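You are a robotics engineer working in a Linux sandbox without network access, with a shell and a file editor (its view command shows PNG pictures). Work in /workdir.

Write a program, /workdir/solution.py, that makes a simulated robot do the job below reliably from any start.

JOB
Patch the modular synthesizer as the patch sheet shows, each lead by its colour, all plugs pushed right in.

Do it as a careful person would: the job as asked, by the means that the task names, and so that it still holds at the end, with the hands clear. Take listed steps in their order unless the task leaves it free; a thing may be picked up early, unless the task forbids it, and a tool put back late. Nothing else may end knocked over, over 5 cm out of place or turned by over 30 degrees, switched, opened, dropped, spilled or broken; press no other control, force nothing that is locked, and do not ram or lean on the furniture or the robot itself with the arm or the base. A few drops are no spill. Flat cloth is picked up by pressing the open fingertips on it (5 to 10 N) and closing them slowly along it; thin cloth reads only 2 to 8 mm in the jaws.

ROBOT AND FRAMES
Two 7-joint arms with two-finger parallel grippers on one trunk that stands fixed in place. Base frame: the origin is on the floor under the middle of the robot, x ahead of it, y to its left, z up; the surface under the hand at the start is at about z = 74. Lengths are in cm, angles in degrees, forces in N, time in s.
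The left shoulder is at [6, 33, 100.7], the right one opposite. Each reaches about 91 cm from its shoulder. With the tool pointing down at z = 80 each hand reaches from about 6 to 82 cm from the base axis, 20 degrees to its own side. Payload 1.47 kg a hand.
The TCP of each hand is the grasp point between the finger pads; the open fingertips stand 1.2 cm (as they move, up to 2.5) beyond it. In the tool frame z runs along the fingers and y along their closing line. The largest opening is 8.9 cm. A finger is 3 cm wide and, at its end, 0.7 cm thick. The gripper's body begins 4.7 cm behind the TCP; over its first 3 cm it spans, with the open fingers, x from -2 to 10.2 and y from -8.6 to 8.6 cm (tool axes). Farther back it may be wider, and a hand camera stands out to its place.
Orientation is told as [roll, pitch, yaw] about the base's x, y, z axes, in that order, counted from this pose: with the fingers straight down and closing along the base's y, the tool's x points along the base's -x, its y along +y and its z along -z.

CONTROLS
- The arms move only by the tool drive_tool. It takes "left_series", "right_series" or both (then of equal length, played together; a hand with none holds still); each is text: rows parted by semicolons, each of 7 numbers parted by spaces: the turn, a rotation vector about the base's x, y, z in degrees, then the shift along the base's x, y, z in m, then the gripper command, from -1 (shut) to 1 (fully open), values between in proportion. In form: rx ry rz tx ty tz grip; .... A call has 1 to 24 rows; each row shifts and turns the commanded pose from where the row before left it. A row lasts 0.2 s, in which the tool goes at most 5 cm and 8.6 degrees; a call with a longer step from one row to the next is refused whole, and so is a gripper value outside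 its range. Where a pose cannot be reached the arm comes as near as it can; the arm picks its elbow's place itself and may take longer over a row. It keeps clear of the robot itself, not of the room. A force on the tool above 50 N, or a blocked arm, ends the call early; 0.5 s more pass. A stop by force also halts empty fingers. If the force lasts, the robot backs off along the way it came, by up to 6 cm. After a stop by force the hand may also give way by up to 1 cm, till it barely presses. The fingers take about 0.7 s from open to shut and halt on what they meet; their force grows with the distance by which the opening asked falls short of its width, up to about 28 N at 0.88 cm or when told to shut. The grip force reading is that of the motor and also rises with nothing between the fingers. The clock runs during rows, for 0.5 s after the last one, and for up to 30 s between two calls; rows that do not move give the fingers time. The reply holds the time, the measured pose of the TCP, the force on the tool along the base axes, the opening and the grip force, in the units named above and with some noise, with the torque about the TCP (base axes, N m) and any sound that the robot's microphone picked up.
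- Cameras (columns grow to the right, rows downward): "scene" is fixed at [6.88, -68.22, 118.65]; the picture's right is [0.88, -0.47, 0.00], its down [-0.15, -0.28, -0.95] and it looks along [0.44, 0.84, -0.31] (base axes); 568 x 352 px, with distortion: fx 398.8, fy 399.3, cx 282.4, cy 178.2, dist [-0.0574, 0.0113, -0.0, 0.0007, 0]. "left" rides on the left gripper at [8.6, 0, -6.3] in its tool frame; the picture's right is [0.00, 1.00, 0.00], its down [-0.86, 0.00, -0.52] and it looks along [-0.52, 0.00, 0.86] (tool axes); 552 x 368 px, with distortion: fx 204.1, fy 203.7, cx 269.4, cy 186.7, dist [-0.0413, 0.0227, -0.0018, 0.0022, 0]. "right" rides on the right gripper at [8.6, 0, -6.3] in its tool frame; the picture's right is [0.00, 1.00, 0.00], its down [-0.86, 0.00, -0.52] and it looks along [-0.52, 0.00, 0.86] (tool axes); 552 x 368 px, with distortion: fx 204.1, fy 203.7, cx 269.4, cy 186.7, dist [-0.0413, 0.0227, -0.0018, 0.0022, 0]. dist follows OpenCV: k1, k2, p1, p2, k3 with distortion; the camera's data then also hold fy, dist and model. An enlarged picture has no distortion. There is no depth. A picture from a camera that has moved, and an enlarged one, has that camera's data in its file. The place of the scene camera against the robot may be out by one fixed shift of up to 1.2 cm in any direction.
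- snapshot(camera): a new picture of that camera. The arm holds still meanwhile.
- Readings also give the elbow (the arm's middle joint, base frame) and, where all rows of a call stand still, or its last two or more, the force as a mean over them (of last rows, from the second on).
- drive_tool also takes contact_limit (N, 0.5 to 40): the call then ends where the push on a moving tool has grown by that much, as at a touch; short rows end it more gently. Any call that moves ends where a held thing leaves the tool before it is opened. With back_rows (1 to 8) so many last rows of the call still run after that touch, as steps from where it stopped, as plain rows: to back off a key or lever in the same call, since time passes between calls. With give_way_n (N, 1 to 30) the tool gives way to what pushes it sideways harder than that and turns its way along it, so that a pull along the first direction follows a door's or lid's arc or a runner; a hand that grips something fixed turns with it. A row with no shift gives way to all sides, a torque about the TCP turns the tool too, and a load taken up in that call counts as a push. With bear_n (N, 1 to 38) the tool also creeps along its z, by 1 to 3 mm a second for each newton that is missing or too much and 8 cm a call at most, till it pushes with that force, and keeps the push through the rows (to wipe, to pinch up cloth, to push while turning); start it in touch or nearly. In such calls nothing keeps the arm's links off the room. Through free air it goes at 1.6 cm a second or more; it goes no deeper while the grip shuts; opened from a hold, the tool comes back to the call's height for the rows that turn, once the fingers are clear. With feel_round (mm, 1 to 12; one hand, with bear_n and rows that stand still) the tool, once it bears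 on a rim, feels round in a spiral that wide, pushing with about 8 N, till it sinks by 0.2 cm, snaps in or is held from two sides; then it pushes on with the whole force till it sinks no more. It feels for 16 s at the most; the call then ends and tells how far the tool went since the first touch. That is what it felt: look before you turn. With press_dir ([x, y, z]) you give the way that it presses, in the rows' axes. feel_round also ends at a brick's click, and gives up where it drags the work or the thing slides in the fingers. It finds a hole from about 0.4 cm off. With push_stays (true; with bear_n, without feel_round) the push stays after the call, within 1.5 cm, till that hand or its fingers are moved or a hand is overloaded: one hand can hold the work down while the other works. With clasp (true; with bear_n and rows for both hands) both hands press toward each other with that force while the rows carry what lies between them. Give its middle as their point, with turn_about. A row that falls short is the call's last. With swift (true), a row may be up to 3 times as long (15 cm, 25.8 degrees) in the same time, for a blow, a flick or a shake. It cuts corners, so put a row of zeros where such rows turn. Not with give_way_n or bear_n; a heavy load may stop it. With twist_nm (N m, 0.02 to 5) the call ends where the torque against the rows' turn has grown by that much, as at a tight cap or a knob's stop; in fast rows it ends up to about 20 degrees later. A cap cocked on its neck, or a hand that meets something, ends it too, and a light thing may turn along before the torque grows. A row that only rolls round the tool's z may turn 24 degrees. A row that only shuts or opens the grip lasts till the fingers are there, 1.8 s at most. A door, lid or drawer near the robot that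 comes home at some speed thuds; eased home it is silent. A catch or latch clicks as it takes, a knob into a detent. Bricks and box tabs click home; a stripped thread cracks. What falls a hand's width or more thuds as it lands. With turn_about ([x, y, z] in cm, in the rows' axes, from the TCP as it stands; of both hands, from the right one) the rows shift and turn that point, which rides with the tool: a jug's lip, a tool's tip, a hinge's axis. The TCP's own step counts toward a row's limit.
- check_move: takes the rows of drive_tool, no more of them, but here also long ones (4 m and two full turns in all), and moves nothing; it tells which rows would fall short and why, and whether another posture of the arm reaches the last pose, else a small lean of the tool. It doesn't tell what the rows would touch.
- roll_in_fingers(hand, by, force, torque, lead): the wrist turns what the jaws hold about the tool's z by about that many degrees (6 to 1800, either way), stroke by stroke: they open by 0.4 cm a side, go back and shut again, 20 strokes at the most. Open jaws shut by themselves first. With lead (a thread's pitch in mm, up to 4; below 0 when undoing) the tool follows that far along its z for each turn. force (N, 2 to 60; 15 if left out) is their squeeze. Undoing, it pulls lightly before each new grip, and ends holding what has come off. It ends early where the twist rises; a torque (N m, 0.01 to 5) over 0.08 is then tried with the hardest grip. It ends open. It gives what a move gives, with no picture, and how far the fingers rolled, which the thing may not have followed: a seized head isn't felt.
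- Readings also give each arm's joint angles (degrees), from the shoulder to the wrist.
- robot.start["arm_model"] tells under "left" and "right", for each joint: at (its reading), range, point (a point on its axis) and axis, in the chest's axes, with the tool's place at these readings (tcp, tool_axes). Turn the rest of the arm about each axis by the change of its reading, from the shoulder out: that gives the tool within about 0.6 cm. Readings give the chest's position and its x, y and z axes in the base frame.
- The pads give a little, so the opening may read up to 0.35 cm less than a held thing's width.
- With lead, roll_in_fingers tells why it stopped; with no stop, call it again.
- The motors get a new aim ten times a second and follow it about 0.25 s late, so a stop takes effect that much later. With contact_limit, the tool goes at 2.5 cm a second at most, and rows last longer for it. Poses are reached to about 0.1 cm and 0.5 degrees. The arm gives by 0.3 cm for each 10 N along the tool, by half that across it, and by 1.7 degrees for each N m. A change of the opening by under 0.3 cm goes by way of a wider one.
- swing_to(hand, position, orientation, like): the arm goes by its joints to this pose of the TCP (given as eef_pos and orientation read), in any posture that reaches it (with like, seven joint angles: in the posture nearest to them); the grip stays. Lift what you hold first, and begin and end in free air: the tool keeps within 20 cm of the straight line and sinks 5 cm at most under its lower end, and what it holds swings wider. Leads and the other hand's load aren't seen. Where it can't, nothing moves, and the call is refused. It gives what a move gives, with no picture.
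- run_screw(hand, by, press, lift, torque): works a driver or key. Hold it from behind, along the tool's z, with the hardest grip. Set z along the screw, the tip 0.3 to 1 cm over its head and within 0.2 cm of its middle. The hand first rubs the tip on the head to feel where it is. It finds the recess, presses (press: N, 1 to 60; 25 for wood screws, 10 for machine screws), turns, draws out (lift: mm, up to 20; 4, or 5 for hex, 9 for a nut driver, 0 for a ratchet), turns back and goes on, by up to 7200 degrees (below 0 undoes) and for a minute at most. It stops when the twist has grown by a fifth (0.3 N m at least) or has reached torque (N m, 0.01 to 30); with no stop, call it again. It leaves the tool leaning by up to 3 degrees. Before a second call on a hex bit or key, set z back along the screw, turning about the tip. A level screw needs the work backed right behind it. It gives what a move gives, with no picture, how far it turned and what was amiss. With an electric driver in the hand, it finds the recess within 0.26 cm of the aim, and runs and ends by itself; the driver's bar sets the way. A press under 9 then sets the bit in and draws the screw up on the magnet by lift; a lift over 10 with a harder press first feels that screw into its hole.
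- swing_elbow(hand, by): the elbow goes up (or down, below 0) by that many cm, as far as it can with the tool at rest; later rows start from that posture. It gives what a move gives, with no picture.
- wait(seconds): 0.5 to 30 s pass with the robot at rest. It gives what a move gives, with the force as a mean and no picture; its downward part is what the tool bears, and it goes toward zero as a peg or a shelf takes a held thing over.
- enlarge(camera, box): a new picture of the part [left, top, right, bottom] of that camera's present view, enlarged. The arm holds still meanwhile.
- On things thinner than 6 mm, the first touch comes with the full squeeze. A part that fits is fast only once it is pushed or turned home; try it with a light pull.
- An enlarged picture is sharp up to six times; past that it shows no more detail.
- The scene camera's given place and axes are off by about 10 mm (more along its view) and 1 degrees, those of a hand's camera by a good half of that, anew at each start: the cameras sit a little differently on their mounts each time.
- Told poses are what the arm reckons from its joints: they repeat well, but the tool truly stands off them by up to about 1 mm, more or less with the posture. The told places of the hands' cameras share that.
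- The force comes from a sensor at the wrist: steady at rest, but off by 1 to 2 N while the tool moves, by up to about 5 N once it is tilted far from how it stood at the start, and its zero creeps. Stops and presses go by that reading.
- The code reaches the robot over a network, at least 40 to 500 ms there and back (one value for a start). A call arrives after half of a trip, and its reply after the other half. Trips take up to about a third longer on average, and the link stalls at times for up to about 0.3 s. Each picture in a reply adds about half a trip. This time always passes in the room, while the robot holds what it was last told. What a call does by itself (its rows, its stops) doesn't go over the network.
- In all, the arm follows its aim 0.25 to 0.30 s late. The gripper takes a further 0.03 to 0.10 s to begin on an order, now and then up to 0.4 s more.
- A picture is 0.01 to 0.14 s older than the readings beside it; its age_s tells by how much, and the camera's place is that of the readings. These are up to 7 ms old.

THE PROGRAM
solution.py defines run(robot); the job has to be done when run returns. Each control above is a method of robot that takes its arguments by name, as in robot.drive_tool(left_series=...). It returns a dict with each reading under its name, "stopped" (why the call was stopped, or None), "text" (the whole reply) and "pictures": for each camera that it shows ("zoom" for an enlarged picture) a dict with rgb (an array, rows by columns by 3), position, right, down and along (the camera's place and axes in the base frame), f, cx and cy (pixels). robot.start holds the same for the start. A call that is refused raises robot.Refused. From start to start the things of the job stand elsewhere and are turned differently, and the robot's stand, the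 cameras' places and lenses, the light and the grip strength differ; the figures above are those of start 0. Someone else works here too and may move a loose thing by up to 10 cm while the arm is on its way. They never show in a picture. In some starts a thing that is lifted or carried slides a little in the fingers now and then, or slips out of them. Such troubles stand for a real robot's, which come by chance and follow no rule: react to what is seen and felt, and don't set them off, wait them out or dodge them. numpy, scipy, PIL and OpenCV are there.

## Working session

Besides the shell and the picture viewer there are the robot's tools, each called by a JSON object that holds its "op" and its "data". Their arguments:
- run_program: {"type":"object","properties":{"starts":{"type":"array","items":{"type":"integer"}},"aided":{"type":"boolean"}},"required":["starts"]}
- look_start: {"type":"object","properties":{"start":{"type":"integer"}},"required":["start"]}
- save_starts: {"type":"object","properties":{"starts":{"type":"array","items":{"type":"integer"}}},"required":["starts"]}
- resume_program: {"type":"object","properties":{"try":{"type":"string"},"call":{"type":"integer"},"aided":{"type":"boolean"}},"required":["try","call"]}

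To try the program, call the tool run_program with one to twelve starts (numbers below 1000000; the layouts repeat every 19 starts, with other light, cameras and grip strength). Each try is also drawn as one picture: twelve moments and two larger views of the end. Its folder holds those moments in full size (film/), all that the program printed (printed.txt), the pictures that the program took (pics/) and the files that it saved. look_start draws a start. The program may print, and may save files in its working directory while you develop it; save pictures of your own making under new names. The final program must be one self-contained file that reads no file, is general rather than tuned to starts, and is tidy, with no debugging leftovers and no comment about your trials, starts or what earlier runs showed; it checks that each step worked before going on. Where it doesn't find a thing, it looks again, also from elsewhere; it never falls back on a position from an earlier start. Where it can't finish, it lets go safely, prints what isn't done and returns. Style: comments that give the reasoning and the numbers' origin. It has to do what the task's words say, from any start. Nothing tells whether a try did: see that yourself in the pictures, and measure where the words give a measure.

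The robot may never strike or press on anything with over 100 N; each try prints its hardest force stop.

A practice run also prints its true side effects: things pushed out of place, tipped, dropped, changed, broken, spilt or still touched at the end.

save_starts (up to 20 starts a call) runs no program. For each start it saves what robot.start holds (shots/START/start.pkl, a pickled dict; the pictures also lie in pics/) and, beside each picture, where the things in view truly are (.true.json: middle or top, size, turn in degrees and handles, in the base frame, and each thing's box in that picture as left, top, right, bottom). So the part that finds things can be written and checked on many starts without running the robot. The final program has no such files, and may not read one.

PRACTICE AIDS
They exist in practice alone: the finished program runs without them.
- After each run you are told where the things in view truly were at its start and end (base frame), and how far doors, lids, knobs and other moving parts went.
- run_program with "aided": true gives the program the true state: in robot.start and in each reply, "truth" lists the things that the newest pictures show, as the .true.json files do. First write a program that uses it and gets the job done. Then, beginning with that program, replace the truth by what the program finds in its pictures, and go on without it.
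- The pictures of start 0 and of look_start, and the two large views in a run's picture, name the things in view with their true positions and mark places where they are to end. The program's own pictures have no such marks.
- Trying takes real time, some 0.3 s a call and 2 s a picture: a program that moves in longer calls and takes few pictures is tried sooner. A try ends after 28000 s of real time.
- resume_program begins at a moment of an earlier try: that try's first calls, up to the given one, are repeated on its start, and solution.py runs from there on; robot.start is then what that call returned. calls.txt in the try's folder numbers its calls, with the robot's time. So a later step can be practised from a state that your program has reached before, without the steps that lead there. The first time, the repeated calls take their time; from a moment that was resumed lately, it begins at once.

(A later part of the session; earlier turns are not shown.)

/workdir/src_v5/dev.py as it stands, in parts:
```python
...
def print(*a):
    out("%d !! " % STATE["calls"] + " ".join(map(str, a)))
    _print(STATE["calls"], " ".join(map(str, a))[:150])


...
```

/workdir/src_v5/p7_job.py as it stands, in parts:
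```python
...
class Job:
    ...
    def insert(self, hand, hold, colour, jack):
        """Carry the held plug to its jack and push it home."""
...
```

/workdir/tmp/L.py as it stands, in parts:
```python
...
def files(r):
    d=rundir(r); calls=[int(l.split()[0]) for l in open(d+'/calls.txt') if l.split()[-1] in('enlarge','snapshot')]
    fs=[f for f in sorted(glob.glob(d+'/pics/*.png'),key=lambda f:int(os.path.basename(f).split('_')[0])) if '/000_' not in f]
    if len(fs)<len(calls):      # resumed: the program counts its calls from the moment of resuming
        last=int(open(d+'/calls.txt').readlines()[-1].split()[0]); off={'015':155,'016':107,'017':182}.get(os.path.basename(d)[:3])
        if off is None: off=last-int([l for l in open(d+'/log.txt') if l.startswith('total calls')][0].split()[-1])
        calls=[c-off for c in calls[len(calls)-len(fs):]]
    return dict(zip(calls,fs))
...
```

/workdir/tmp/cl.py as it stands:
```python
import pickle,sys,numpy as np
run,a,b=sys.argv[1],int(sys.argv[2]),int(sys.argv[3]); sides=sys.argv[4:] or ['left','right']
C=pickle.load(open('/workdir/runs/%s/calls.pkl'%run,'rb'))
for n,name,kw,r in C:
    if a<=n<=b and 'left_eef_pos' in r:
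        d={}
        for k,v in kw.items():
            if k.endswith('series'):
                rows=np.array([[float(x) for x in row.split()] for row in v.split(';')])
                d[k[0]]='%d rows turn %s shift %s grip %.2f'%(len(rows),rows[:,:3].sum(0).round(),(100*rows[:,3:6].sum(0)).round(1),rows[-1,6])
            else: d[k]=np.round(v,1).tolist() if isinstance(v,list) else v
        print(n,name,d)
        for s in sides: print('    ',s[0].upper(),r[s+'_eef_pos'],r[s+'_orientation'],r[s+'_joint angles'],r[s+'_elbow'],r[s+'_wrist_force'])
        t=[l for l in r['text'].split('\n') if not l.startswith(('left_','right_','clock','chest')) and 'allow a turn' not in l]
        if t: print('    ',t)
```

```bash
cd /workdir && cat src/p6_holds.py; cat tmp/lg.sh; W=170 bash tmp/lg.sh 036_start220 0 1100 'press|swung|travel|stand-off|in hand' | head -150
```

```text
# ---------------------------------------------------------------------------- holds and routes

# The plug is pinched near the fingertips' rear corner with the hand leaning back by the
# panel's tilt. So the hand stands upright at the jack, clear of the knobs, and the camera
# sights along the plug. With the corner this far behind the tip, the pads cover the end of
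# the plug's body and their front corner stays just short of the panel.
HEEL_BEHIND_TIP = 4.25
READY_OPENING = 2.3         # 0.6 to spare on each side of a plug
LOOSE_OPENING = 1.9         # lets go of a plug, and still fits between its neighbours
WIDE_OPENING = 6.0          # a plug that its cable turns across the jaws still falls out
HOVER = 9.0                 # the close look at a plug is taken from over the cables
SIGHTING = (4.0, 3.5)       # (u, n) of the tip: the ground behind the plug's front is bare panel
LIGHT_JACKS = (0, 4, 5, 9, 10)      # those of the light modules, without a dark label
SAFE_Z = CASE_TOP + 8.0     # a swing may sink by 5, and the fingertips reach 2.5 lower
# Heights to carry a plug at. The first clears a seated plug's cable, which arches 8.5 high,
# and the other plug trails flat. At the second, the loop of a lead whose other end is in
# passes over loose leads. At the third, a whole lead (37 long) hangs clear of everything.
LOW, LOOP_CLEAR, LEAD_CLEAR = 9.5, 15.0, 40.0
LANE = 9.0                  # how far in front of the jacks a plug is carried along


class Hold:
    """How the hand sits on a plug: its pose in the frame at the plug's tip."""

    def __init__(self, position, axes):
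        self.position, self.axes = position, axes

    @staticmethod
    def planned(lean=TILT, turned_round=False, heel=HEEL_BEHIND_TIP):
        """Turned round, the camera is in front. That keeps the wrist far from its stop,
        but the camera would hit the panel before the plug is in."""
        axes = attitude(0, lean)
        position = np.array([-heel, 0, -BODY_R]) - axes @ HEEL
        return Hold(position, axes * [-1, -1, 1] if turned_round else axes)

    @staticmethod
    def measured(plug, pose):
        frame = plug_frame(plug.yaw, plug.dip)
        return Hold(frame.T @ (pose[0] - plug.tip), frame.T @ pose[1])

    def pose(self, tip, yaw, dip=0.0):
        """The tool's pose that puts the plug there."""
        frame = plug_frame(yaw, dip)
        return tip + frame @ self.position, frame @ self.axes

    def plug(self, pose):
        """Where the plug is when the tool has that pose."""
        frame = pose[1] @ self.axes.T
        axis = frame[:, 0]
        return Plug(pose[0] - frame @ self.position - MIDDLE * axis, heading(axis),
                    -np.degrees(np.arcsin(axis[2])))


def raised(pose):
    return np.r_[pose[0][:2], max(pose[0][2], SAFE_Z)], pose[1]


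def backed(pose, by):
    return pose[0] - by * pose[1][:, 2], pose[1]


def viewpoint(point, distance, yaw, lean, off_axis=18.0):
    """A pose whose camera has the point well clear of the fingers, which begin 39 degrees
    off the tool's axis."""
    axes = attitude(yaw, lean)
    sight = axes @ [-np.sin(np.radians(off_axis)), 0, np.cos(np.radians(off_axis))]
    return point - distance * sight - axes @ CAMERA, axes


def way_down(hold, plug):
    grasp = hold.pose(plug.tip, plug.yaw, plug.dip)
    return [backed(grasp, HOVER), grasp]


def pick_route(room, hold, plug):
    """A look from the roomier side, a look from straight over the grasp, and the grasp."""
    (position, axes), grasp = way_down(hold, plug)
    sides = [(position + 6.5 * direction(plug.yaw + side) + 3 * UP, axes) for side in (-90, 90)]
    aside = max(sides, key=lambda pose: min(room.hand_clearance([pose]), 3.0)
                - 0.01 * np.linalg.norm(pose[0] - room.panel.over_table(0, 14)))
    return [aside, (position, axes), grasp]


def carry_route(panel, hold, plug, height, s, yaw, dip):
    """Up and back, into the lane that clears the case, and along it to `s`."""
    lifted = plug.tip - 3 * direction(plug.yaw)
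    start, out = panel.local(np.r_[lifted[:2], JACK_Z])[0], panel.out(lifted)
    return [hold.pose(panel.over_table(start, out, max(7.0, plug.tip[2] - TABLE)), plug.yaw, plug.dip),
            hold.pose(panel.over_table(start, max(out, LANE), height), plug.yaw, (plug.dip + dip) / 2),
            hold.pose(panel.over_table(s, LANE, height), yaw, dip)]


def lay_route(panel, hold, plug, spot, whole):
    """Take a plug to a spot. It comes down backward, so that it trails flat even if it dangles.
    With the `whole` lead lifted, the other plug is first trailed out in the same way beside it."""
    stops = [(2, 0, 5, 0), (0, 0, 0.6, 0)]          # ahead of the spot, to its left, height, dip
    route = carry_route(panel, hold, plug, LOW, panel.local(spot.tip)[0], spot.yaw, 0.0)
    if whole:
        stops = [(7, 8, LEAD_CLEAR, -20), (7, 8, 30, -20), (-6, 4, 12, 0)] + stops
        tip = hold.plug(route[1]).tip
        route[2] = hold.pose(np.r_[tip[:2], TABLE + LEAD_CLEAR], spot.yaw, -20)
    frame = plug_frame(spot.yaw, 0.0)
    return route + [hold.pose(spot.tip + frame @ stop[:3], spot.yaw, stop[3]) for stop in stops]


def at_jack(panel, hold, jack, u, n, aside=0.0):
    """The pose with the plug square to the panel and its tip `u` over a jack, `n` in front of it."""
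    return hold.pose(panel.at(JACKS[jack] + aside, u, n), panel.yaw, TILT)
#!/bin/bash
# lg.sh run_start from to
awk -v a=${2:-0} -v b=${3:-99999} '$1+0>=a && $1+0<=b' /workdir/runs/$1/log.txt | grep -v -E "${4:- travel | swung |stand-off|heard: snap}" | sed -E 's/ (views?|colour|seated|q|rough|expected)=(\[[^]]*\]|\{[^}]*\}|\([^)]*\)|[a-z0-9_]*)//g; s/ +/ /g; s/trace=([^ ]+ )*(([^ ]+ ){5})snapped/trace=..\2snapped/' | cut -c1-${W:-230}
11 t16 sheet score=0.68 patch={'yellow': [1, 5], 'red': [3, 4], 'blue': [6, 9], 'green': [8, 10]}
21 t36 calibrated side=left n=4 mount=[-0.49 0.13 -0.14 -0.18 0.34 0.04] origin=[58.91 -0.65 80.11] yaw=-8.80 wall=48.50
29 t46 survey point=[53.6 26.94 74.48] plugs=[(53.58 26.21 74.45 y28.4 d-1.1 s0.91) (56.79 22.95 74.45 y27.9 d-1.2 s0.88)] TRUE [53.63 26.3 74.5 ] y29 d0 [56.83 23. 74.5 
29 t46 choice side=left jack=1 plug=(56.79 22.95 74.45 y27.9 d-1.2 s0.88) crowd=0.00 merit=8.88
35 t59 fit plug=(56.82 23.00 74.55 y29.1 d1.2 s0.79) TRUE [53.63 26.3 74.5 ] y29 d0 [56.83 23. 74.5 ] y29 d0
39 t68 grasp touched=True sunk=0.01 flat=True opening=1.08 off=[-0.01 0.01 -0.01]
 57 ['heard: snap']
78 t131 survey point=[54.13 19.25 74.23] plugs=[(52.98 25.38 74.48 y54.0 d-0.9 s0.90)] TRUE [52.99 25.44 74.5 ] y55 d0 [59.7 12.93 80.6 ] y-10 d23
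78 t131 choice side=left jack=5 plug=(52.98 25.38 74.48 y54.0 d-0.9 s0.90) crowd=0.00 merit=-2.58
87 t148 fit plug=(53.05 25.50 74.49 y54.5 d0.4 s0.81) TRUE [52.99 25.44 74.5 ] y55 d0 [59.7 12.93 80.6 ] y-10 d23
91 t156 grasp touched=True sunk=-0.01 flat=True opening=1.08 off=[-0. -0.07 0.01]
 110 ['heard: snap']
131 t224 survey point=[45.42 4.7 74.42] plugs=[(45.38 3.96 74.50 y-29.2 d-0.4 s0.96) (48.46 7.24 74.55 y-29.9 d-3.8 s0.92)] TRUE [48.63 7.2 74.5 ] y-29 d0 [45.53 4. 74.5 
131 t224 choice side=None jack=3 plug=(48.46 7.24 74.55 y-29.9 d-3.8 s0.92) crowd=0.00 merit=5.76
131 t224 choice side=None jack=4 plug=(48.46 7.24 74.55 y-29.9 d-3.8 s0.92) crowd=0.00 merit=2.92
131 t224 choice side=right jack=4 plug=(45.38 3.96 74.50 y-29.2 d-0.4 s0.96) crowd=0.00 merit=0.39
141 t242 calibrated side=right n=4 mount=[ 0.3 0.17 -0.39 0.36 0.17 0.61] origin=[59. -0.65 80.12] yaw=-8.81 wall=48.50
145 t248 fit plug=(45.58 3.95 74.47 y-29.0 d0.3 s0.83) TRUE [48.63 7.2 74.5 ] y-29 d0 [45.53 4. 74.5 ] y-29 d0
149 t255 grasp touched=True sunk=-0.11 flat=True opening=1.08 off=[ 0.01 -0.01 0.09]
 167 ['heard: snap']
185 t309 survey point=[49.35 5.31 74.26] plugs=[(55.88 5.82 75.14 y-31.7 d13.7 s0.76)] TRUE [56.01 5.66 74.9 ] y-16 d16 [58.4 4.04 80.6 ] y-12 d23
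185 t309 choice side=False jack=3 plug=(55.88 5.82 75.14 y-31.7 d13.7 s0.76) crowd=4.40 merit=-0.26
185 t309 re-lay side=left whole=False piece=(56.27 5.94 76.28 y-26.3 d0.0 s1.00) behind=9.00 tool=[-1. 0. 0.] crowd=0 slide=6.13 spot=(49.65 -2.24 74.53 y-60.1 d0.0 s1.00
195 t332 grasp touched=False sunk=-0.02 flat=False opening=0.29 off=[-0.05 -0.05 0.03]
214 t380 survey point=[49.65 -2.24 74.53] plugs=[(48.64 3.01 74.82 y-108.5 d-4.2 s0.92)] TRUE [48.73 3. 74.7 ] y-98 d7 [58.4 4.04 80.6 ] y-12 d24
214 t380 choice side=False jack=3 plug=(48.64 3.01 74.82 y-108.5 d-4.2 s0.92) crowd=13.20 merit=-0.82
214 t380 re-lay side=left whole=False piece=(48.64 3.01 74.53 y-108.5 d0.0 s1.00) behind=3.00 tool=[ 1. -0. -0.] crowd=0 slide=6.23 spot=(49.65 -2.24 74.53 y-60.1 d0.0 s1
219 t395 grasp touched=True sunk=-0.09 flat=True opening=1.04 off=[-0.08 0.01 0. ]
235 t442 survey point=[49.65 -2.24 74.53] plugs=[(49.68 -1.95 74.53 y-69.6 d0.1 s0.96)] TRUE [49.72 -1.92 74.5 ] y-67 d1 [58.4 4.04 80.6 ] y-12 d24
235 t442 choice side=right jack=3 plug=(49.68 -1.95 74.53 y-69.6 d0.1 s0.96) crowd=0.00 merit=-1.27
244 t458 fit plug=(49.83 -1.99 74.47 y-69.7 d1.4 s0.83) TRUE [49.72 -1.92 74.5 ] y-67 d1 [58.4 4.04 80.6 ] y-12 d24
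248 t465 grasp touched=True sunk=-0.11 flat=True opening=1.08 off=[0.07 0.01 0.14]
279 t519 survey point=[ 49.46 -14.64 74.41] plugs=[(49.55 -15.49 74.49 y-13.1 d0.7 s0.93) (49.34 -10.92 74.48 y-12.7 d0.5 s0.92)] TRUE [ 49.41 -10.96 74.5 ] y-13 d0 [ 49.
279 t519 choice side=right jack=6 plug=(49.34 -10.92 74.48 y-12.7 d0.5 s0.92) crowd=0.00 merit=8.97
283 t526 fit plug=(49.50 -10.94 74.49 y-13.2 d0.9 s0.79) TRUE [ 49.41 -10.96 74.5 ] y-13 d0 [ 49.61 -15.46 74.5 ] y-13 d0
287 t533 grasp touched=True sunk=-0.09 flat=True opening=1.08 off=[-0.1 -0.03 0.09]
 305 ['heard: snap']
324 t592 survey point=[50.16 -7.06 74.24] plugs=[(46.04 -10.13 74.53 y-84.8 d0.1 s0.92)] TRUE [57.51 -1.96 80.6 ] y-13 d23 [ 46.08 -10.2 74.5 ] y-84 d0
324 t592 choice side=right jack=9 plug=(46.04 -10.13 74.53 y-84.8 d0.1 s0.92) crowd=0.00 merit=-0.36
328 t600 fit plug=(46.12 -10.05 74.61 y-84.5 d2.3 s0.76) TRUE [57.51 -1.96 80.6 ] y-13 d23 [ 46.08 -10.2 74.5 ] y-84 d0
332 t607 grasp touched=True sunk=-0.08 flat=True opening=1.08 off=[0.08 0.03 0.09]
 350 ['heard: snap']
370 t668 survey point=[ 59.06 -29.98 74.42] plugs=[(59.31 -31.03 74.43 y-13.6 d-0.9 s0.99) (61.47 -27.00 74.43 y-13.1 d-1.0 s0.99)] TRUE [ 61.51 -26.96 74.5 ] y-13 d0 [ 5
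370 t668 choice side=None jack=10 plug=(61.47 -27.00 74.43 y-13.1 d-1.0 s0.99) crowd=0.00 merit=8.76
370 t668 choice side=None jack=8 plug=(61.47 -27.00 74.43 y-13.1 d-1.0 s0.99) crowd=0.00 merit=8.16
370 t668 choice side=right jack=10 plug=(59.31 -31.03 74.43 y-13.6 d-0.9 s0.99) crowd=0.00 merit=-14.04
377 t679 fit plug=(59.45 -31.01 74.48 y-13.0 d0.0 s0.85) TRUE [ 61.51 -26.96 74.5 ] y-13 d0 [ 59.41 -30.96 74.5 ] y-13 d0
381 t687 grasp touched=True sunk=-0.10 flat=True opening=1.08 off=[ 0.01 -0.06 0.09]
 399 ['heard: snap']
419 t752 survey point=[ 46.29 -17.22 74.45] plugs=[(46.35 -17.18 74.87 y-102.8 d15.2 s0.98)] TRUE [ 46.3 -17.23 74.8 ] y-61 d16 [ 55.7 -13.76 80.6 ] y-12 d24
419 t752 choice side=right jack=8 plug=(46.35 -17.18 74.87 y-102.8 d15.2 s0.98) crowd=0.00 merit=-1.35
423 t760 fit plug=(46.40 -17.11 74.90 y-102.7 d17.3 s0.69) TRUE [ 46.3 -17.23 74.8 ] y-61 d16 [ 55.7 -13.76 80.6 ] y-12 d24
427 t768 grasp touched=False sunk=0.03 flat=False opening=1.08 off=[ 0.02 -0.04 -0.03]
 444 ['heard: snap']
461 t827 final found={1: 0.02, 4: 0.1, 5: 0.06}
466 t835 final found={6: -0.1, 8: 0.1, 9: 0.1, 10: 0.1}
473 t845 final found={1: 0.02, 4: 0.1, 5: 0.06}
475 t848 final found={1: 0.02, 4: 0.1, 5: 0.06}
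484 t860 survey point=[50.96 3.02 74.26] plugs=[(51.83 5.45 74.73 y-77.5 d-1.4 s0.78)] TRUE [51.93 5.49 74.7 ] y-71 d6 [58.3 4.04 80.6 ] y-11 d24
484 t860 choice side=False jack=3 plug=(51.83 5.45 74.73 y-77.5 d-1.4 s0.78) crowd=50.00 merit=-0.52
484 t860 re-lay side=left whole=False piece=(51.73 5.33 74.53 y-87.9 d0.0 s1.00) behind=10.00 tool=[ 1. -0. -0.] crowd=10 slide=5.89 spot=(42.80 -7.25 74.53 y-98.8 d0.0 s
487 !! Setback: the fingers came down on something.
496 t895 survey point=[51.83 5.45 74.73] plugs=[(52.26 5.52 74.65 y-73.4 d1.5 s0.75)] TRUE [52.32 5.48 74.7 ] y-65 d8 [58.3 4.04 80.6 ] y-11 d24
496 t895 choice side=False jack=3 plug=(52.26 5.52 74.65 y-73.4 d1.5 s0.75) crowd=23.60 merit=-0.50
496 t895 re-lay side=left whole=False piece=(51.28 5.34 74.53 y-87.8 d0.0 s1.00) behind=7.34 tool=[ 0.91 -0. 0.41] crowd=0 slide=5.66 spot=(42.80 -7.25 74.53 y-98.8 d0.0 
506 t916 grasp touched=True sunk=-0.04 flat=True opening=0.29 off=[0.01 0.04 0.05]
526 t965 survey point=[50.62 -4.92 74.45] plugs=[(50.35 -4.89 75.28 y-60.2 d4.0 s0.85)] TRUE [50.59 -4.93 74.8 ] y-56 d16 [58.3 3.93 80.6 ] y-10 d24
526 t965 choice side=False jack=3 plug=(50.35 -4.89 75.28 y-60.2 d4.0 s0.85) crowd=19.80 merit=-1.52
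529 t978 start over side=right spot=(40.96 -19.11 74.53 y-18.8 d0.0 s1.00)
 531 ['heard: pop']
548 t1050 survey point=[ 40.96 -19.11 74.53] plugs=[(41.43 -19.01 74.44 y-26.7 d1.2 s0.93) (37.77 -17.02 74.53 y-1.4 d-3.6 s0.83)] TRUE [ 37.9 -16.91 74.5 ] y2 d0 [ 41.52
548 t1050 choice side=None jack=4 plug=(37.77 -17.02 74.53 y-1.4 d-3.6 s0.83) crowd=1.00 merit=7.64
548 t1050 choice side=None jack=3 plug=(37.77 -17.02 74.53 y-1.4 d-3.6 s0.83) crowd=1.00 merit=7.34
548 t1050 choice side=right jack=4 plug=(41.43 -19.01 74.44 y-26.7 d1.2 s0.93) crowd=0.00 merit=-26.19
552 t1058 fit plug=(41.52 -19.01 74.54 y-26.2 d3.1 s0.78) TRUE [ 37.9 -16.91 74.5 ] y2 d0 [ 41.52 -19.01 74.6 ] y-26 d1
556 t1065 grasp touched=True sunk=-0.10 flat=True opening=1.12 off=[-0.02 0.03 0.09]
 574 ['heard: snap']
592 t1129 survey point=[45.69 -6.5 74.24] plugs=[(44.34 -4.74 74.65 y-95.8 d2.9 s0.92)] TRUE [44.43 -4.8 74.5 ] y-98 d0 [58.4 4.01 80.6 ] y-4 d24
592 t1129 choice side=False jack=3 plug=(44.34 -4.74 74.65 y-95.8 d2.9 s0.92) crowd=51.80 merit=-1.66
592 t1129 re-lay side=left whole=False piece=(44.34 -4.74 74.53 y-95.8 d0.0 s1.00) behind=2.00 tool=[ 1. -0. -0.] crowd=20 slide=6.11 spot=(48.98 13.04 74.53 y59.4 d0.0 s
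601 t1148 grasp touched=True sunk=-0.02 flat=True opening=1.04 off=[ 0.06 -0.02 0.03]
620 t1202 survey point=[48.98 13.04 74.53] plugs=[(53.50 12.88 74.54 y-23.2 d-2.1 s0.92)] TRUE [53.61 12.97 74.5 ] y-22 d0 [58.4 4.01 80.6 ] y-3 d23
620 t1202 choice side=None jack=3 plug=(53.50 12.88 74.54 y-23.2 d-2.1 s0.92) crowd=1.80 merit=-0.43
620 t1202 re-lay side=left whole=False piece=(49.58 10.62 74.53 y-91.6 d0.0 s1.00) behind=8.34 tool=[ 0.91 -0. 0.41] crowd=0 slide=5.35 spot=(46.94 19.43 74.53 y81.2 d0.0
627 t1217 grasp touched=True sunk=-0.01 flat=True opening=0.29 off=[0.02 0.02 0.01]
647 t1264 survey point=[46.94 19.43 74.53] plugs=[(50.76 16.98 74.95 y27.3 d15.7 s0.89)] TRUE [51.26 17.23 74.8 ] y-141 d13 [58.4 4.01 80.6 ] y-3 d24
647 t1264 choice side=False jack=3 plug=(50.76 16.98 74.95 y27.3 d15.7 s0.89) crowd=9.80 merit=-1.03
655 t1286 start over side=left spot=(46.48 16.47 74.53 y21.2 d0.0 s1.00)
 657 ['heard: pop']
681 t1374 survey point=[40.42 24.98 74.43] plugs=[(47.02 16.18 74.51 y20.8 d2.7 s0.96) (40.41 24.87 74.58 y45.5 d1.7 s0.94)] TRUE [40.67 25.29 74.6 ] y-109 d5 [47.12 16.2
681 t1374 choice side=left jack=3 plug=(47.02 16.18 74.51 y20.8 d2.7 s0.96) crowd=0.00 merit=9.13
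688 t1388 fit plug=(47.16 16.26 74.48 y23.5 d2.3 s0.77) TRUE [40.67 25.29 74.6 ] y-109 d5 [47.12 16.22 74.5 ] y24 d0
692 t1396 grasp touched=True sunk=0.00 flat=True opening=1.08 off=[ 0. 0.01 -0. ]
 710 ['heard: snap']
728 t1452 survey point=[47.98 14.26 74.27] plugs=[(46.80 14.62 74.79 y87.1 d3.7 s0.85)] TRUE [46.87 15.1 74.7 ] y-82 d9 [58.82 6.98 80.6 ] y-25 d24
728 t1452 choice side=False jack=4 plug=(46.80 14.62 74.79 y87.1 d3.7 s0.85) crowd=16.40 merit=-1.15
728 t1452 re-lay side=left whole=False piece=(43.69 13.40 74.53 y135.3 d0.0 s1.00) behind=8.00 tool=[ 1. -0. -0.] crowd=0 slide=4.49 spot=(47.40 22.40 74.53 y81.2 d0.0 s1
735 t1472 grasp touched=True sunk=-0.01 flat=True opening=0.32 off=[-0.02 0.04 0.02]
749 t1516 final found={1: 0.06, 3: 0.06, 5: 0.02}
754 t1525 final found={6: -0.06, 8: 0.1, 9: 0.1, 10: 0.1}
761 t1537 final found={1: 0.06, 3: 0.06, 5: 0.02}
763 t1540 final found={1: 0.06, 3: 0.06, 5: 0.02}
772 t1551 survey point=[47.4 22.4 74.53] plugs=[(51.99 19.03 74.46 y72.3 d0.1 s0.88)] TRUE [52.04 19.01 74.5 ] y74 d0 [58.82 6.98 80.6 ] y-25 d24
772 t1551 choice side=False jack=4 plug=(51.99 19.03 74.46 y72.3 d0.1 s0.88) crowd=13.60 merit=-1.66
772 t1551 re-lay side=left whole=False piece=(51.99 19.03 74.53 y72.3 d0.0 s1.00) behind=3.00 tool=[ 1. -0. -0.] crowd=0 slide=6.23 spot=(47.40 22.40 74.53 y81.2 d0.0 s1.
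779 t1570 grasp touched=True sunk=-0.01 flat=True opening=1.08 off=[-0.03 0.01 0.02]
797 t1618 survey point=[47.4 22.4 74.53] plugs=[(48.33 19.57 74.73 y101.0 d-11.2 s0.94)] TRUE [48.42 19.7 74.6 ] y97 d0 [58.82 7.08 80.6 ] y-25 d24
797 t1618 choice side=False jack=4 plug=(48.33 19.57 74.73 y101.0 d-11.2 s0.94) crowd=15.40 merit=-1.64
800 t1629 start over side=left spot=(52.87 18.51 74.53 y21.2 d0.0 s1.00)
 802 ['heard: pop']
825 t1715 survey point=[43.84 24.15 74.54] plugs=[(43.84 24.15 74.49 y70.1 d-1.2 s0.95) (53.49 18.60 74.47 y38.9 d1.6 s0.95)] TRUE [43.83 24.21 74.5 ] y69 d1 [53.54 18.67
825 t1715 choice side=left jack=3 plug=(53.49 18.60 74.47 y38.9 d1.6 s0.95) crowd=0.00 merit=8.72
832 t1729 fit plug=(53.53 18.73 74.54 y38.9 d1.7 s0.82) TRUE [43.83 24.21 74.5 ] y69 d1 [53.54 18.67 74.5 ] y39 d0
836 t1736 grasp touched=True sunk=-0.02 flat=True opening=1.08 off=[ 0. -0.02 0.03]
 854 ['heard: snap']
874 t1800 survey point=[50.46 14.68 74.24] plugs=[(46.95 14.61 74.76 y120.7 d-7.5 s0.95)] TRUE [47. 14.63 74.5 ] y119 d0 [59.01 7.1 80.6 ] y-93 d23
874 t1800 choice side=False jack=4 plug=(46.95 14.61 74.76 y120.7 d-7.5 s0.95) crowd=16.40 merit=-1.09
874 t1800 re-lay side=left whole=False piece=(46.94 14.61 74.53 y120.7 d0.0 s1.00) behind=3.00 tool=[ 1. -0. -0.] crowd=0 slide=6.15 spot=(46.94 19.43 74.53 y81.2 d0.0 s1
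879 t1814 grasp touched=True sunk=-0.03 flat=True opening=1.08 off=[ 0. -0.01 0.03]
895 t1858 survey point=[46.94 19.43 74.53] plugs=[(48.67 14.14 74.86 y107.9 d-2.5 s0.95)] TRUE [48.75 14.21 74.7 ] y105 d6 [59.01 7.1 80.6 ] y-93 d24
895 t1858 choice side=False jack=4 plug=(48.67 14.14 74.86 y107.9 d-2.5 s0.95) crowd=19.40 merit=-1.10
895 t1858 re-lay side=left whole=False piece=(48.67 14.14 74.53 y107.9 d0.0 s1.00) behind=3.00 tool=[ 1. -0. -0.] crowd=0 slide=-0.00 spot=(46.94 19.43 74.53 y81.2 d0.0 s
904 t1877 grasp touched=True sunk=0.00 flat=True opening=1.08 off=[ 0.02 -0.05 0.01]
922 t1918 survey point=[46.94 19.43 74.53] plugs=[(48.67 14.09 74.86 y108.2 d-2.4 s0.95)] TRUE [48.75 14.21 74.7 ] y105 d7 [59.01 7.1 80.6 ] y-93 d24
922 t1918 choice side=False jack=4 plug=(48.67 14.09 74.86 y108.2 d-2.4 s0.95) crowd=21.20 merit=-1.10
929 t1938 start over side=left spot=(52.41 15.55 74.53 y21.2 d0.0 s1.00)
 931 ['heard: pop']
956 t2030 survey point=[44.33 17.16 74.43] plugs=[(44.36 17.12 74.69 y94.1 d-4.2 s0.96) (53.19 15.38 74.50 y54.9 d2.8 s0.92)] TRUE [44.41 17.2 74.6 ] y92 d3 [53.51 15.76 
956 t2030 choice side=left jack=3 plug=(53.19 15.38 74.50 y54.9 d2.8 s0.92) crowd=0.00 merit=9.00
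962 t2042 fit plug=(53.23 15.47 74.52 y55.0 d2.4 s0.81) TRUE [44.41 17.2 74.6 ] y92 d3 [53.51 15.76 74.5 ] y-125 d0
966 t2050 grasp touched=True sunk=0.01 flat=True opening=1.08 off=[-0.01 0. -0.01]
 984 ['heard: snap']
1002 t2109 survey point=[50.51 12.12 74.3 ] plugs=[(44.88 13.02 74.67 y142.2 d-1.2 s0.96)] TRUE [44.86 13.07 74.6 ] y141 d4 [59.2 6.9 80.6] y179 d23
1002 t2109 choice side=None jack=4 plug=(44.88 13.02 74.67 y142.2 d-1.2 s0.96) crowd=0.00 merit=-0.82
1002 t2109 re-lay side=left whole=False piece=(44.88 13.02 74.53 y142.2 d0.0 s1.00) behind=3.00 tool=[ 1. -0. -0.] crowd=0 slide=-0.00 spot=(46.94 19.43 74.53 y81.2 d0.0 
1009 t2130 grasp touched=True sunk=-0.03 flat=True opening=1.08 off=[-0.03 0.01 0.02]
1028 t2174 survey point=[46.94 19.43 74.53] plugs=[(47.96 16.81 74.85 y117.9 d-1.4 s0.94)] TRUE [48.09 16.92 74.7 ] y116 d6 [59.2 6.9 80.6] y179 d24
1028 t2174 choice side=None jack=4 plug=(47.96 16.81 74.85 y117.9 d-1.4 s0.94) crowd=0.00 merit=-1.33
1028 t2174 re-lay side=left whole=False piece=(47.96 16.81 74.53 y117.9 d0.0 s1.00) behind=3.00 tool=[ 1. -0. -0.] crowd=0 slide=-0.00 spot=(47.40 22.40 74.53 y81.2 d0.0 
1033 t2188 grasp touched=True sunk=-0.03 flat=True opening=1.08 off=[0.01 0.01 0.02]
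1043 !! Setback: stopped in row 8 (left hand): the arm was blocked (forearm on something outside); the commanded pose is now the measured one.
1044 !! Setback in getting clear: stopped in row 3 (left hand): the arm was blocked (forearm on something outside); the commanded pose is now the measured one.
1050 t2233 final found={1: 0.06, 3: 0.06, 5: 0.02}
1055 t2242 final found={6: -0.06, 8: 0.1, 9: 0.1, 10: 0.1}
1062 t2254 final found={1: 0.06, 3: 0.06, 5: 0.02}
1064 t2257 final found={1: 0.06, 3: 0.06, 5: 0.02}
1067 !! in: 7 worst 0.10
1067 !! Not done: red plug in jack 5.
total calls 1067
```

```bash
cd /workdir && W=330 bash tmp/lg.sh 036_start220 244 280 'zzzz'; python3 tmp/cl.py 036_start220 248 275 right | cut -c1-220; cat tmp/L.py | head -30
```

```text
244 t458 fit plug=(49.83 -1.99 74.47 y-69.7 d1.4 s0.83) TRUE [49.72 -1.92 74.5 ] y-67 d1 [58.4 4.04 80.6 ] y-12 d24
248 t465 grasp touched=True sunk=-0.11 flat=True opening=1.08 off=[0.07 0.01 0.14]
253 t481 in hand plug=(54.66 1.65 85.93 y-8.0 d21.2 s0.45) d=[-0.33 0.1 -0.5 ] opening=1.08 TRUE [53.94 1.58 86.7 ] y36 d23 [58.3 4.04 80.6 ] y-12 d24
256 t487 stand-off seen=B jack=3 d=[-0.03 0.01 0.04]
268 t500 press trace=..0.99:0,0,0 1.10:0,0,4 1.12:1,1,8 1.12:2,1,11 1.13:5,2,16 snapped=False rest=[-0.36 0.13 6.1 ]
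273 t512 travel side=right margin=3.00 direct=3.00 joints=[ 26.2 47.4 22.3 47.3 -14.6 89. -127.8]
279 t519 survey point=[ 49.46 -14.64 74.41] plugs=[(49.55 -15.49 74.49 y-13.1 d0.7 s0.93) (49.34 -10.92 74.48 y-12.7 d0.5 s0.92)] TRUE [ 49.41 -10.96 74.5 ] y-13 d0 [ 49.61 -15.46 74.5 ] y-13 d0
279 t519 choice side=right jack=6 plug=(49.34 -10.92 74.48 y-12.7 d0.5 s0.92) crowd=0.00 merit=8.97
279 t519 travel side=right margin=3.00 direct=3.00 joints=[ 0.2 -20.7 13.5 139.6 2.6 53. -159.6]
248 drive_tool {'r': '1 rows turn [0. 0. 0.] shift [0. 0. 0.] grip -1.00'}
     R [49.52, -0.96, 77.02] [0.2, -24.1, -69.6] [36.1, 36.5, 9.6, 100.5, -33.0, 58.5, -44.8] [22.91, -19.58, 121.2] [0.1, 0.2, 0.7]
249 drive_tool {'r': '4 rows turn [-0.  0.  0.] shift [-1.   2.8  6.3] grip -1.00', 'contact_limit': 5.0}
     R [48.42, 1.82, 83.25] [-0.5, -24.1, -69.3] [37.8, 32.8, 11.9, 95.2, -29.6, 68.0, -47.1] [21.28, -19.81, 122.5] [-0.2, -0.2, -0.2]
250 drive_tool {'r': '5 rows turn [11.  4. -0.] shift [ 0.1 -0.5  8.9] grip -1.00', 'contact_limit': 5.0}
     R [48.64, 1.29, 92.16] [0.0, -12.0, -69.8] [29.8, 21.1, 15.6, 97.4, -17.8, 68.2, -58.0] [18.61, -24.2, 126.21] [-0.1, 0.1, 0.0]
251 drive_tool {'r': '12 rows turn [ 8. 10. 61.] shift [-0.9  1.3  0.6] grip -1.00', 'contact_limit': 5.0}
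     R [47.75, 2.61, 92.74] [0.1, -0.2, -9.1] [17.3, 18.5, 26.2, 102.1, -9.3, 61.3, -124.0] [18.42, -26.69, 126.98] [-0.2, -0.1, 0.1]
252 drive_tool {'r': '5 rows turn [-0.  0.  0.] shift [ 7.4 -1.1 -3.8] grip -1.00', 'contact_limit': 5.0}
     R [55.16, 1.5, 88.96] [0.1, -0.3, -8.7] [16.7, 30.9, 23.1, 90.4, -13.4, 61.2, -128.0] [23.77, -25.51, 123.38] [-0.1, -0.3, 0.1]
254 drive_tool {'r': '4 rows turn [ 0.  3. -1.] shift [ 1.9  5.7 -1.4] grip -1.00', 'contact_limit': 5.0}
     R [57.01, 7.21, 87.52] [-0.1, 2.7, -9.2] [23.3, 44.4, 22.5, 70.5, -14.4, 69.8, -125.5] [27.21, -21.7, 118.2] [0.1, -0.5, 0.4]
255 drive_tool {'r': '2 rows turn [ 0. -0. -0.] shift [-0.1 -0.  -2.7] grip -1.00', 'contact_limit': 5.0}
     R [56.89, 7.12, 84.87] [0.3, 2.7, -9.7] [22.8, 45.4, 22.3, 73.5, -14.8, 65.7, -124.8] [27.62, -21.79, 117.79] [-0.2, -0.1, 0.5]
257 drive_tool {'r': '2 rows turn [-0. -0.  0.] shift [ 0.9 -0.  -0.4] grip -1.00'}
     R [57.78, 7.12, 84.53] [0.2, 2.2, -9.7] [23.2, 46.9, 21.8, 71.4, -15.4, 66.0, -125.1] [27.99, -21.49, 117.19] [-0.2, -0.3, 0.2]
258 drive_tool {'r': '1 rows turn [0. 0. 0.] shift [ 0.2 -0.  -0.1] grip -1.00'}
     R [58.05, 7.09, 84.45] [0.2, 2.2, -9.7] [23.2, 47.3, 21.7, 70.7, -15.4, 66.2, -125.3] [28.11, -21.4, 117.0] [0.0, -0.4, 0.4]
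259 drive_tool {'r': '1 rows turn [0. 0. 0.] shift [ 0.2 -0.  -0.1] grip -1.00'}
     R [58.24, 7.07, 84.31] [0.2, 2.2, -9.7] [23.2, 47.8, 21.7, 70.0, -15.5, 66.4, -125.5] [28.18, -21.39, 116.72] [-0.1, -0.2, -0.1]
260 drive_tool {'r': '1 rows turn [0. 0. 0.] shift [ 0.2 -0.  -0.1] grip -1.00'}
     R [58.47, 7.0, 84.22] [0.2, 2.2, -9.7] [23.2, 48.3, 21.6, 69.5, -15.5, 66.5, -125.7] [28.31, -21.29, 116.61] [-0.2, -0.2, 0.4]
261 drive_tool {'r': '1 rows turn [0. 0. 0.] shift [ 0.2 -0.  -0.1] grip -1.00'}
     R [58.69, 7.0, 84.1] [0.2, 2.2, -9.7] [23.3, 48.8, 21.5, 68.7, -15.6, 66.8, -125.8] [28.4, -21.3, 116.3] [-0.1, -0.4, 0.2]
262 drive_tool {'r': '1 rows turn [0. 0. 0.] shift [ 0.2 -0.  -0.1] grip -1.00'}
     R [58.91, 6.97, 84.01] [0.1, 2.2, -9.7] [23.3, 49.2, 21.4, 68.0, -15.6, 67.0, -126.0] [28.6, -21.22, 116.11] [0.0, -0.3, 0.3]
263 drive_tool {'r': '1 rows turn [0. 0. 0.] shift [ 0.2 -0.  -0.1] grip -1.00'}
     R [59.14, 6.93, 83.91] [0.2, 2.2, -9.7] [23.3, 49.7, 21.4, 67.3, -15.7, 67.2, -126.2] [28.71, -21.09, 115.89] [-0.3, -0.3, 0.4]
264 drive_tool {'r': '1 rows turn [0. 0. 0.] shift [ 0.2 -0.  -0.1] grip -1.00'}
     R [59.26, 6.91, 83.88] [0.1, 2.4, -9.6] [23.3, 50.2, 21.4, 66.6, -15.6, 67.6, -126.5] [28.8, -21.12, 115.71] [-3.4, -0.1, 2.0]
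265 drive_tool {'r': '1 rows turn [0. 0. 0.] shift [ 0.2 -0.  -0.1] grip -1.00'}
     R [59.28, 7.0, 83.83] [-0.1, 2.6, -9.4] [23.6, 50.7, 21.4, 65.7, -15.7, 68.3, -126.7] [28.9, -20.91, 115.49] [-7.3, -0.4, 4.2]
266 drive_tool {'r': '1 rows turn [0. 0. 0.] shift [ 0.2 -0.1 -0.1] grip -1.00'}
     R [59.3, 7.01, 83.83] [-0.1, 2.8, -9.3] [23.6, 51.0, 21.4, 65.1, -15.6, 68.7, -126.9] [28.9, -20.9, 115.29] [-9.8, -1.1, 5.1]
267 drive_tool {'r': '1 rows turn [0. 0. 0.] shift [ 0.2 -0.1 -0.1] grip -1.00'}
     R [59.32, 7.03, 83.83] [-0.3, 3.0, -9.3] [23.7, 51.5, 21.4, 64.3, -15.6, 69.4, -127.0] [29.0, -20.8, 115.1] [-14.8, -3.5, 8.4]
268 drive_tool {'r': '1 rows turn [0. 0. 0.] shift [-0.5  0.1  0.2] grip -1.00'}
     R [59.28, 7.02, 83.82] [0.0, 2.5, -9.3] [23.5, 50.7, 21.4, 65.8, -15.7, 68.1, -126.7] [28.91, -21.0, 115.51] [-5.6, 0.9, 2.8]
269 drive_tool {'r': '1 rows turn [0. 0. 0.] shift [0. 0. 0.] grip -0.57'}
     R [59.27, 7.02, 83.82] [0.0, 2.6, -9.3] [23.5, 50.6, 21.4, 65.9, -15.7, 68.1, -126.7] [28.8, -20.99, 115.47] [-0.2, -0.5, 0.2]
270 drive_tool {'r': '1 rows turn [ 0. -0. -0.] shift [-0.7 -0.1 -0. ] grip -0.57'}
     R [58.97, 6.65, 83.71] [-0.1, 2.0, -9.9] [23.1, 49.1, 21.3, 68.7, -15.9, 66.6, -125.8] [28.61, -21.3, 116.2] [0.0, -0.3, 0.2]
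271 drive_tool {'r': '1 rows turn [0. 0. 0.] shift [0. 0. 0.] grip -1.00'}
     R [58.86, 6.69, 83.68] [-0.1, 2.1, -9.8] [23.1, 49.0, 21.3, 68.9, -15.9, 66.5, -125.8] [28.49, -21.3, 116.2] [-0.1, -0.1, -0.1]
272 drive_tool {'r': '1 rows turn [0. 0. 0.] shift [0. 0. 0.] grip -0.57'}
     R [58.84, 6.76, 83.75] [0.0, 2.1, -9.9] [23.2, 49.0, 21.4, 68.8, -15.8, 66.5, -125.7] [28.49, -21.3, 116.2] [0.1, 1.6, 1.0]
273 drive_tool {'r': '9 rows turn [0. 0. 0.] shift [ 0.1 -0.  14.4] grip -0.57', 'contact_limit': 5.0}
     R [59.09, 6.67, 98.15] [-0.1, 2.1, -9.8] [26.2, 47.4, 22.3, 47.3, -14.6, 89.0, -127.8] [27.41, -20.2, 117.01] [-0.3, -0.3, -0.2]
274 drive_tool {'r': '8 rows turn [ 2. 12.  1.] shift [ -5. -22.  -2.] grip -0.48'}
     R [54.07, -15.39, 96.17] [0.1, 14.0, -8.8] [-2.9, 20.0, 24.1, 92.5, -1.1, 81.4, -150.2] [20.61, -31.61, 126.58] [-0.2, -0.9, -0.1]
import sys,glob,pickle,os; sys.path.insert(0,'/workdir/tmp')
from sol import *
from PIL import Image, ImageDraw
np.set_printoptions(precision=2,suppress=True,linewidth=170)
def rundir(r):
    r,_,k=str(r).partition('.')
    return sorted(glob.glob(f'/workdir/runs/{int(r):03d}_start'+(k or '*')))[0]
def files(r):
    d=rundir(r); calls=[int(l.split()[0]) for l in open(d+'/calls.txt') if l.split()[-1] in('enlarge','snapshot')]
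    fs=[f for f in sorted(glob.glob(d+'/pics/*.png'),key=lambda f:int(os.path.basename(f).split('_')[0])) if '/000_' not in f]
    if len(fs)<len(calls):      # resumed: the program counts its calls from the moment of resuming
        last=int(open(d+'/calls.txt').readlines()[-1].split()[0]); off={'015':155,'016':107,'017':182}.get(os.path.basename(d)[:3])
        if off is None: off=last-int([l for l in open(d+'/log.txt') if l.startswith('total calls')][0].split()[-1])
        calls=[c-off for c in calls[len(calls)-len(fs):]]
    return dict(zip(calls,fs))
def load(r):
    F=files(r); L=pickle.load(open(rundir(r)+'/log.pkl','rb'))
    def back(v):
        if isinstance(v,list): return [back(x) for x in v]
        if isinstance(v,dict) and 'view' in v:
            p=dict(v['view']); p['rgb']=np.array(Image.open(F[int(p['file'].split('_')[0])]).convert('RGB')); w=View(p); w.eye,w.axes=v['eye'],v['axes']; return w
        if isinstance(v,dict) and 'plug' in v: return Plug(*v['plug'])
        if isinstance(v,dict) and 'board' in v:
            b=Board([0,0,0],0,0); b.__dict__.update(v['board']); return b
        return v
    return [(t,c,{k:back(v) for k,v in kw.items()}) for t,c,kw in L]
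def montage(ims,labels,cols,sc,out='/workdir/tmp/m.png'):
    ims=[Image.fromarray(np.ascontiguousarray(i)) if isinstance(i,np.ndarray) else i for i in ims]
    w=int(max(i.width for i in ims)*sc); h=int(max(i.height for i in ims)*sc)
    W=Image.new('RGB',(w*cols,h*((len(ims)+cols-1)//cols)))
```

```bash
cd /workdir && python3 tmp/L.py 3 1.0 36.220:242,244,253,256,278,461 && python3 - <<'E'
import sys; sys.path.insert(0,'tmp')
from L import *
print([ (c,f.split('/')[-1]) for c,f in files('36.220').items() if 225<c<285 or 455<c<490])
E
```

```text
Traceback (most recent call last):
  File "/workdir/tmp/L.py", line 40, in <module>
    for c in cs.split(','): ims.append(Image.open(F[int(c)]).convert('RGB')); lab.append(f'{r}:{c}')
                                                  ~^^^^^^^^
KeyError: 278
```

View /workdir/tmp/m.png

```text
The path /workdir/tmp/m.png does not exist. Please provide a valid path.
```

```bash
cd /workdir && python3 - <<'E'
import sys; sys.path.insert(0,'tmp')
from L import *
print([ (c,f.split('/')[-1]) for c,f in files('36.220').items() if 225<c<285 or 455<c<490])
E
```

```text
[(231, '271_left.png'), (233, '273_left.png'), (235, '275_left.png'), (242, '282_zoom.png'), (244, '284_zoom.png'), (253, '294_zoom.png'), (256, '298_zoom.png'), (275, '318_right.png'), (277, '320_right.png'), (279, '322_right.png'), (281, '324_zoom.png'), (283, '326_zoom.png'), (461, '513_zoom.png'), (466, '518_zoom.png'), (473, '525_zoom.png'), (475, '527_zoom.png'), (480, '532_left.png'), (482, '534_left.png'), (484, '536_left.png')]
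```

```bash
cd /workdir && python3 tmp/L.py 3 1.0 36.220:235,242,244,253,256,461
```

```text
(no output)
```

View /workdir/tmp/m.png

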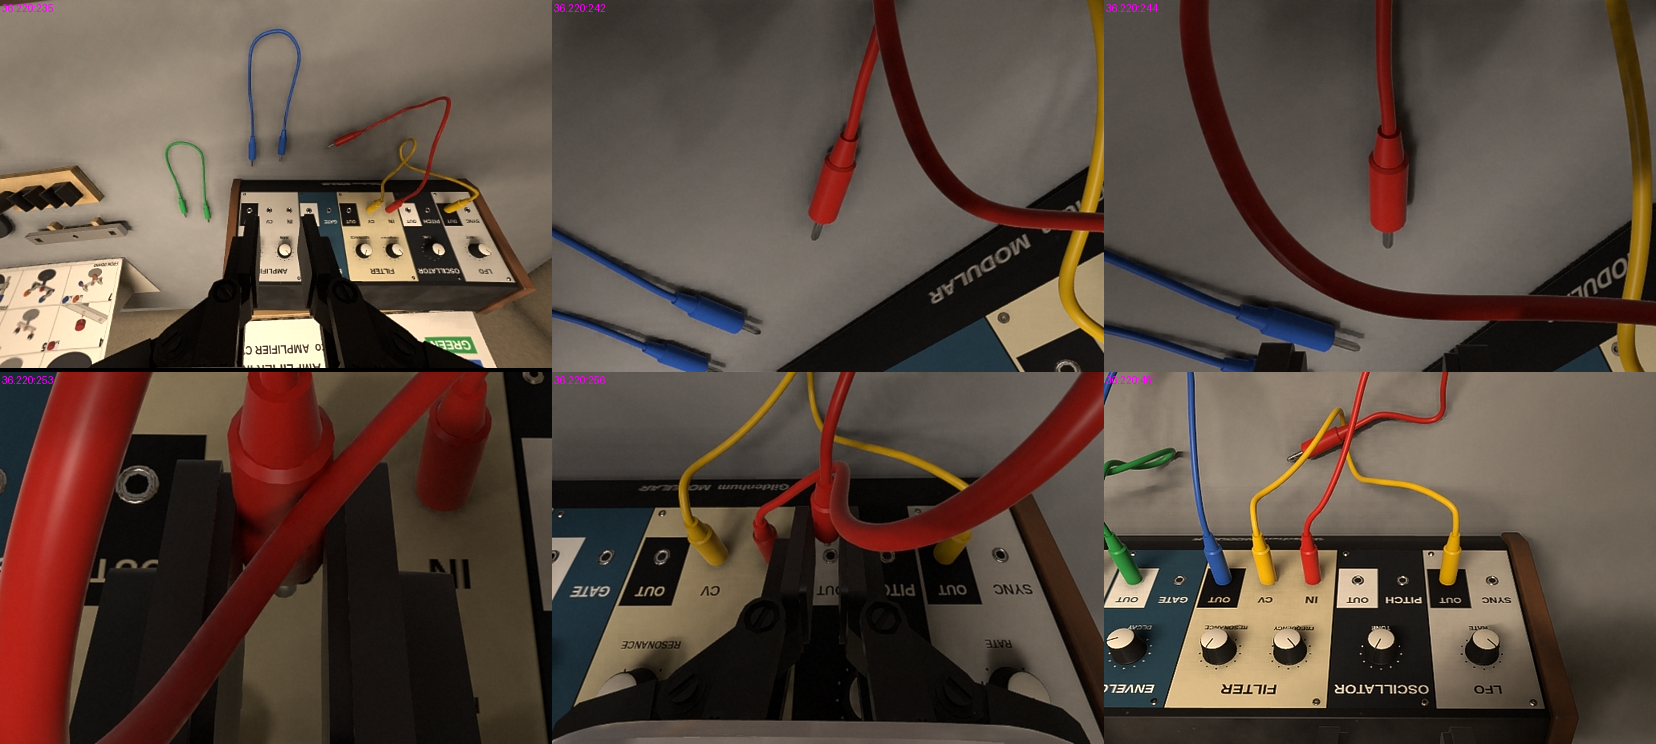

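```bash
cd /workdir && python3 tmp/L.py 4 0.75 36.220:724,728,768,772,793,797,870,874,891,895,998,1002 2>&1 | tail -3; grep -h " press " runs/0[23]*/log.txt | awk '{ n=split($0,a,"trace="); print }' | python3 -c "
import sys,re
from collections import Counter
C=Counter()
for l in sys.stdin:
    tr=re.findall(r'(-?\d+\.\d+):(-?\d+),(-?\d+),(-?\d+)',l)
    d0=float(tr[0][0]); d=float(tr[-1][0]); sn='snapped=True' in l
    C[('first' if d0<0 else 'home', sn, d>0.9)]+=1
    if d0<0 and not sn and d>0.4: print(l.strip()[:260])
print(C)"
```

```text
344 t479 press trace=-0.45:0,0,0 -0.21:0,0,-0 0.04:0,0,-0 0.30:-0,0,0 0.52:-0,-0,1 0.71:-1,-1,2 0.96:0,-0,2 1.11:2,1,6 1.22:2,0,9 1.43:2,1,11 1.44:4,2,17 snapped=False rest=[-1.72 -1.26  1.61]
432 t877 press trace=-0.51:0,0,0 -0.29:-0,-0,-0 -0.05:-0,-0,-0 0.21:-0,-0,-0 0.42:-0,-0,2 0.68:-0,-1,3 0.89:-0,-1,3 0.99:0,-0,7 1.26:-0,1,7 1.30:1,2,14 1.30:2,3,22 snapped=False rest=[-0.56 -0.95  1.39]
268 t500 press trace=-0.52:0,0,0 -0.24:0,0,-0 -0.01:-0,-0,-0 0.25:-0,0,0 0.50:0,0,-0 0.73:-0,0,-0 0.99:0,0,0 1.10:0,0,4 1.12:1,1,8 1.12:2,1,11 1.13:5,2,16 snapped=False rest=[-0.36  0.13  6.1 ]
Counter({('first', True, True): 373, ('home', True, True): 306, ('home', True, False): 69, ('first', False, False): 6, ('first', False, True): 3, ('home', False, False): 1})
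```

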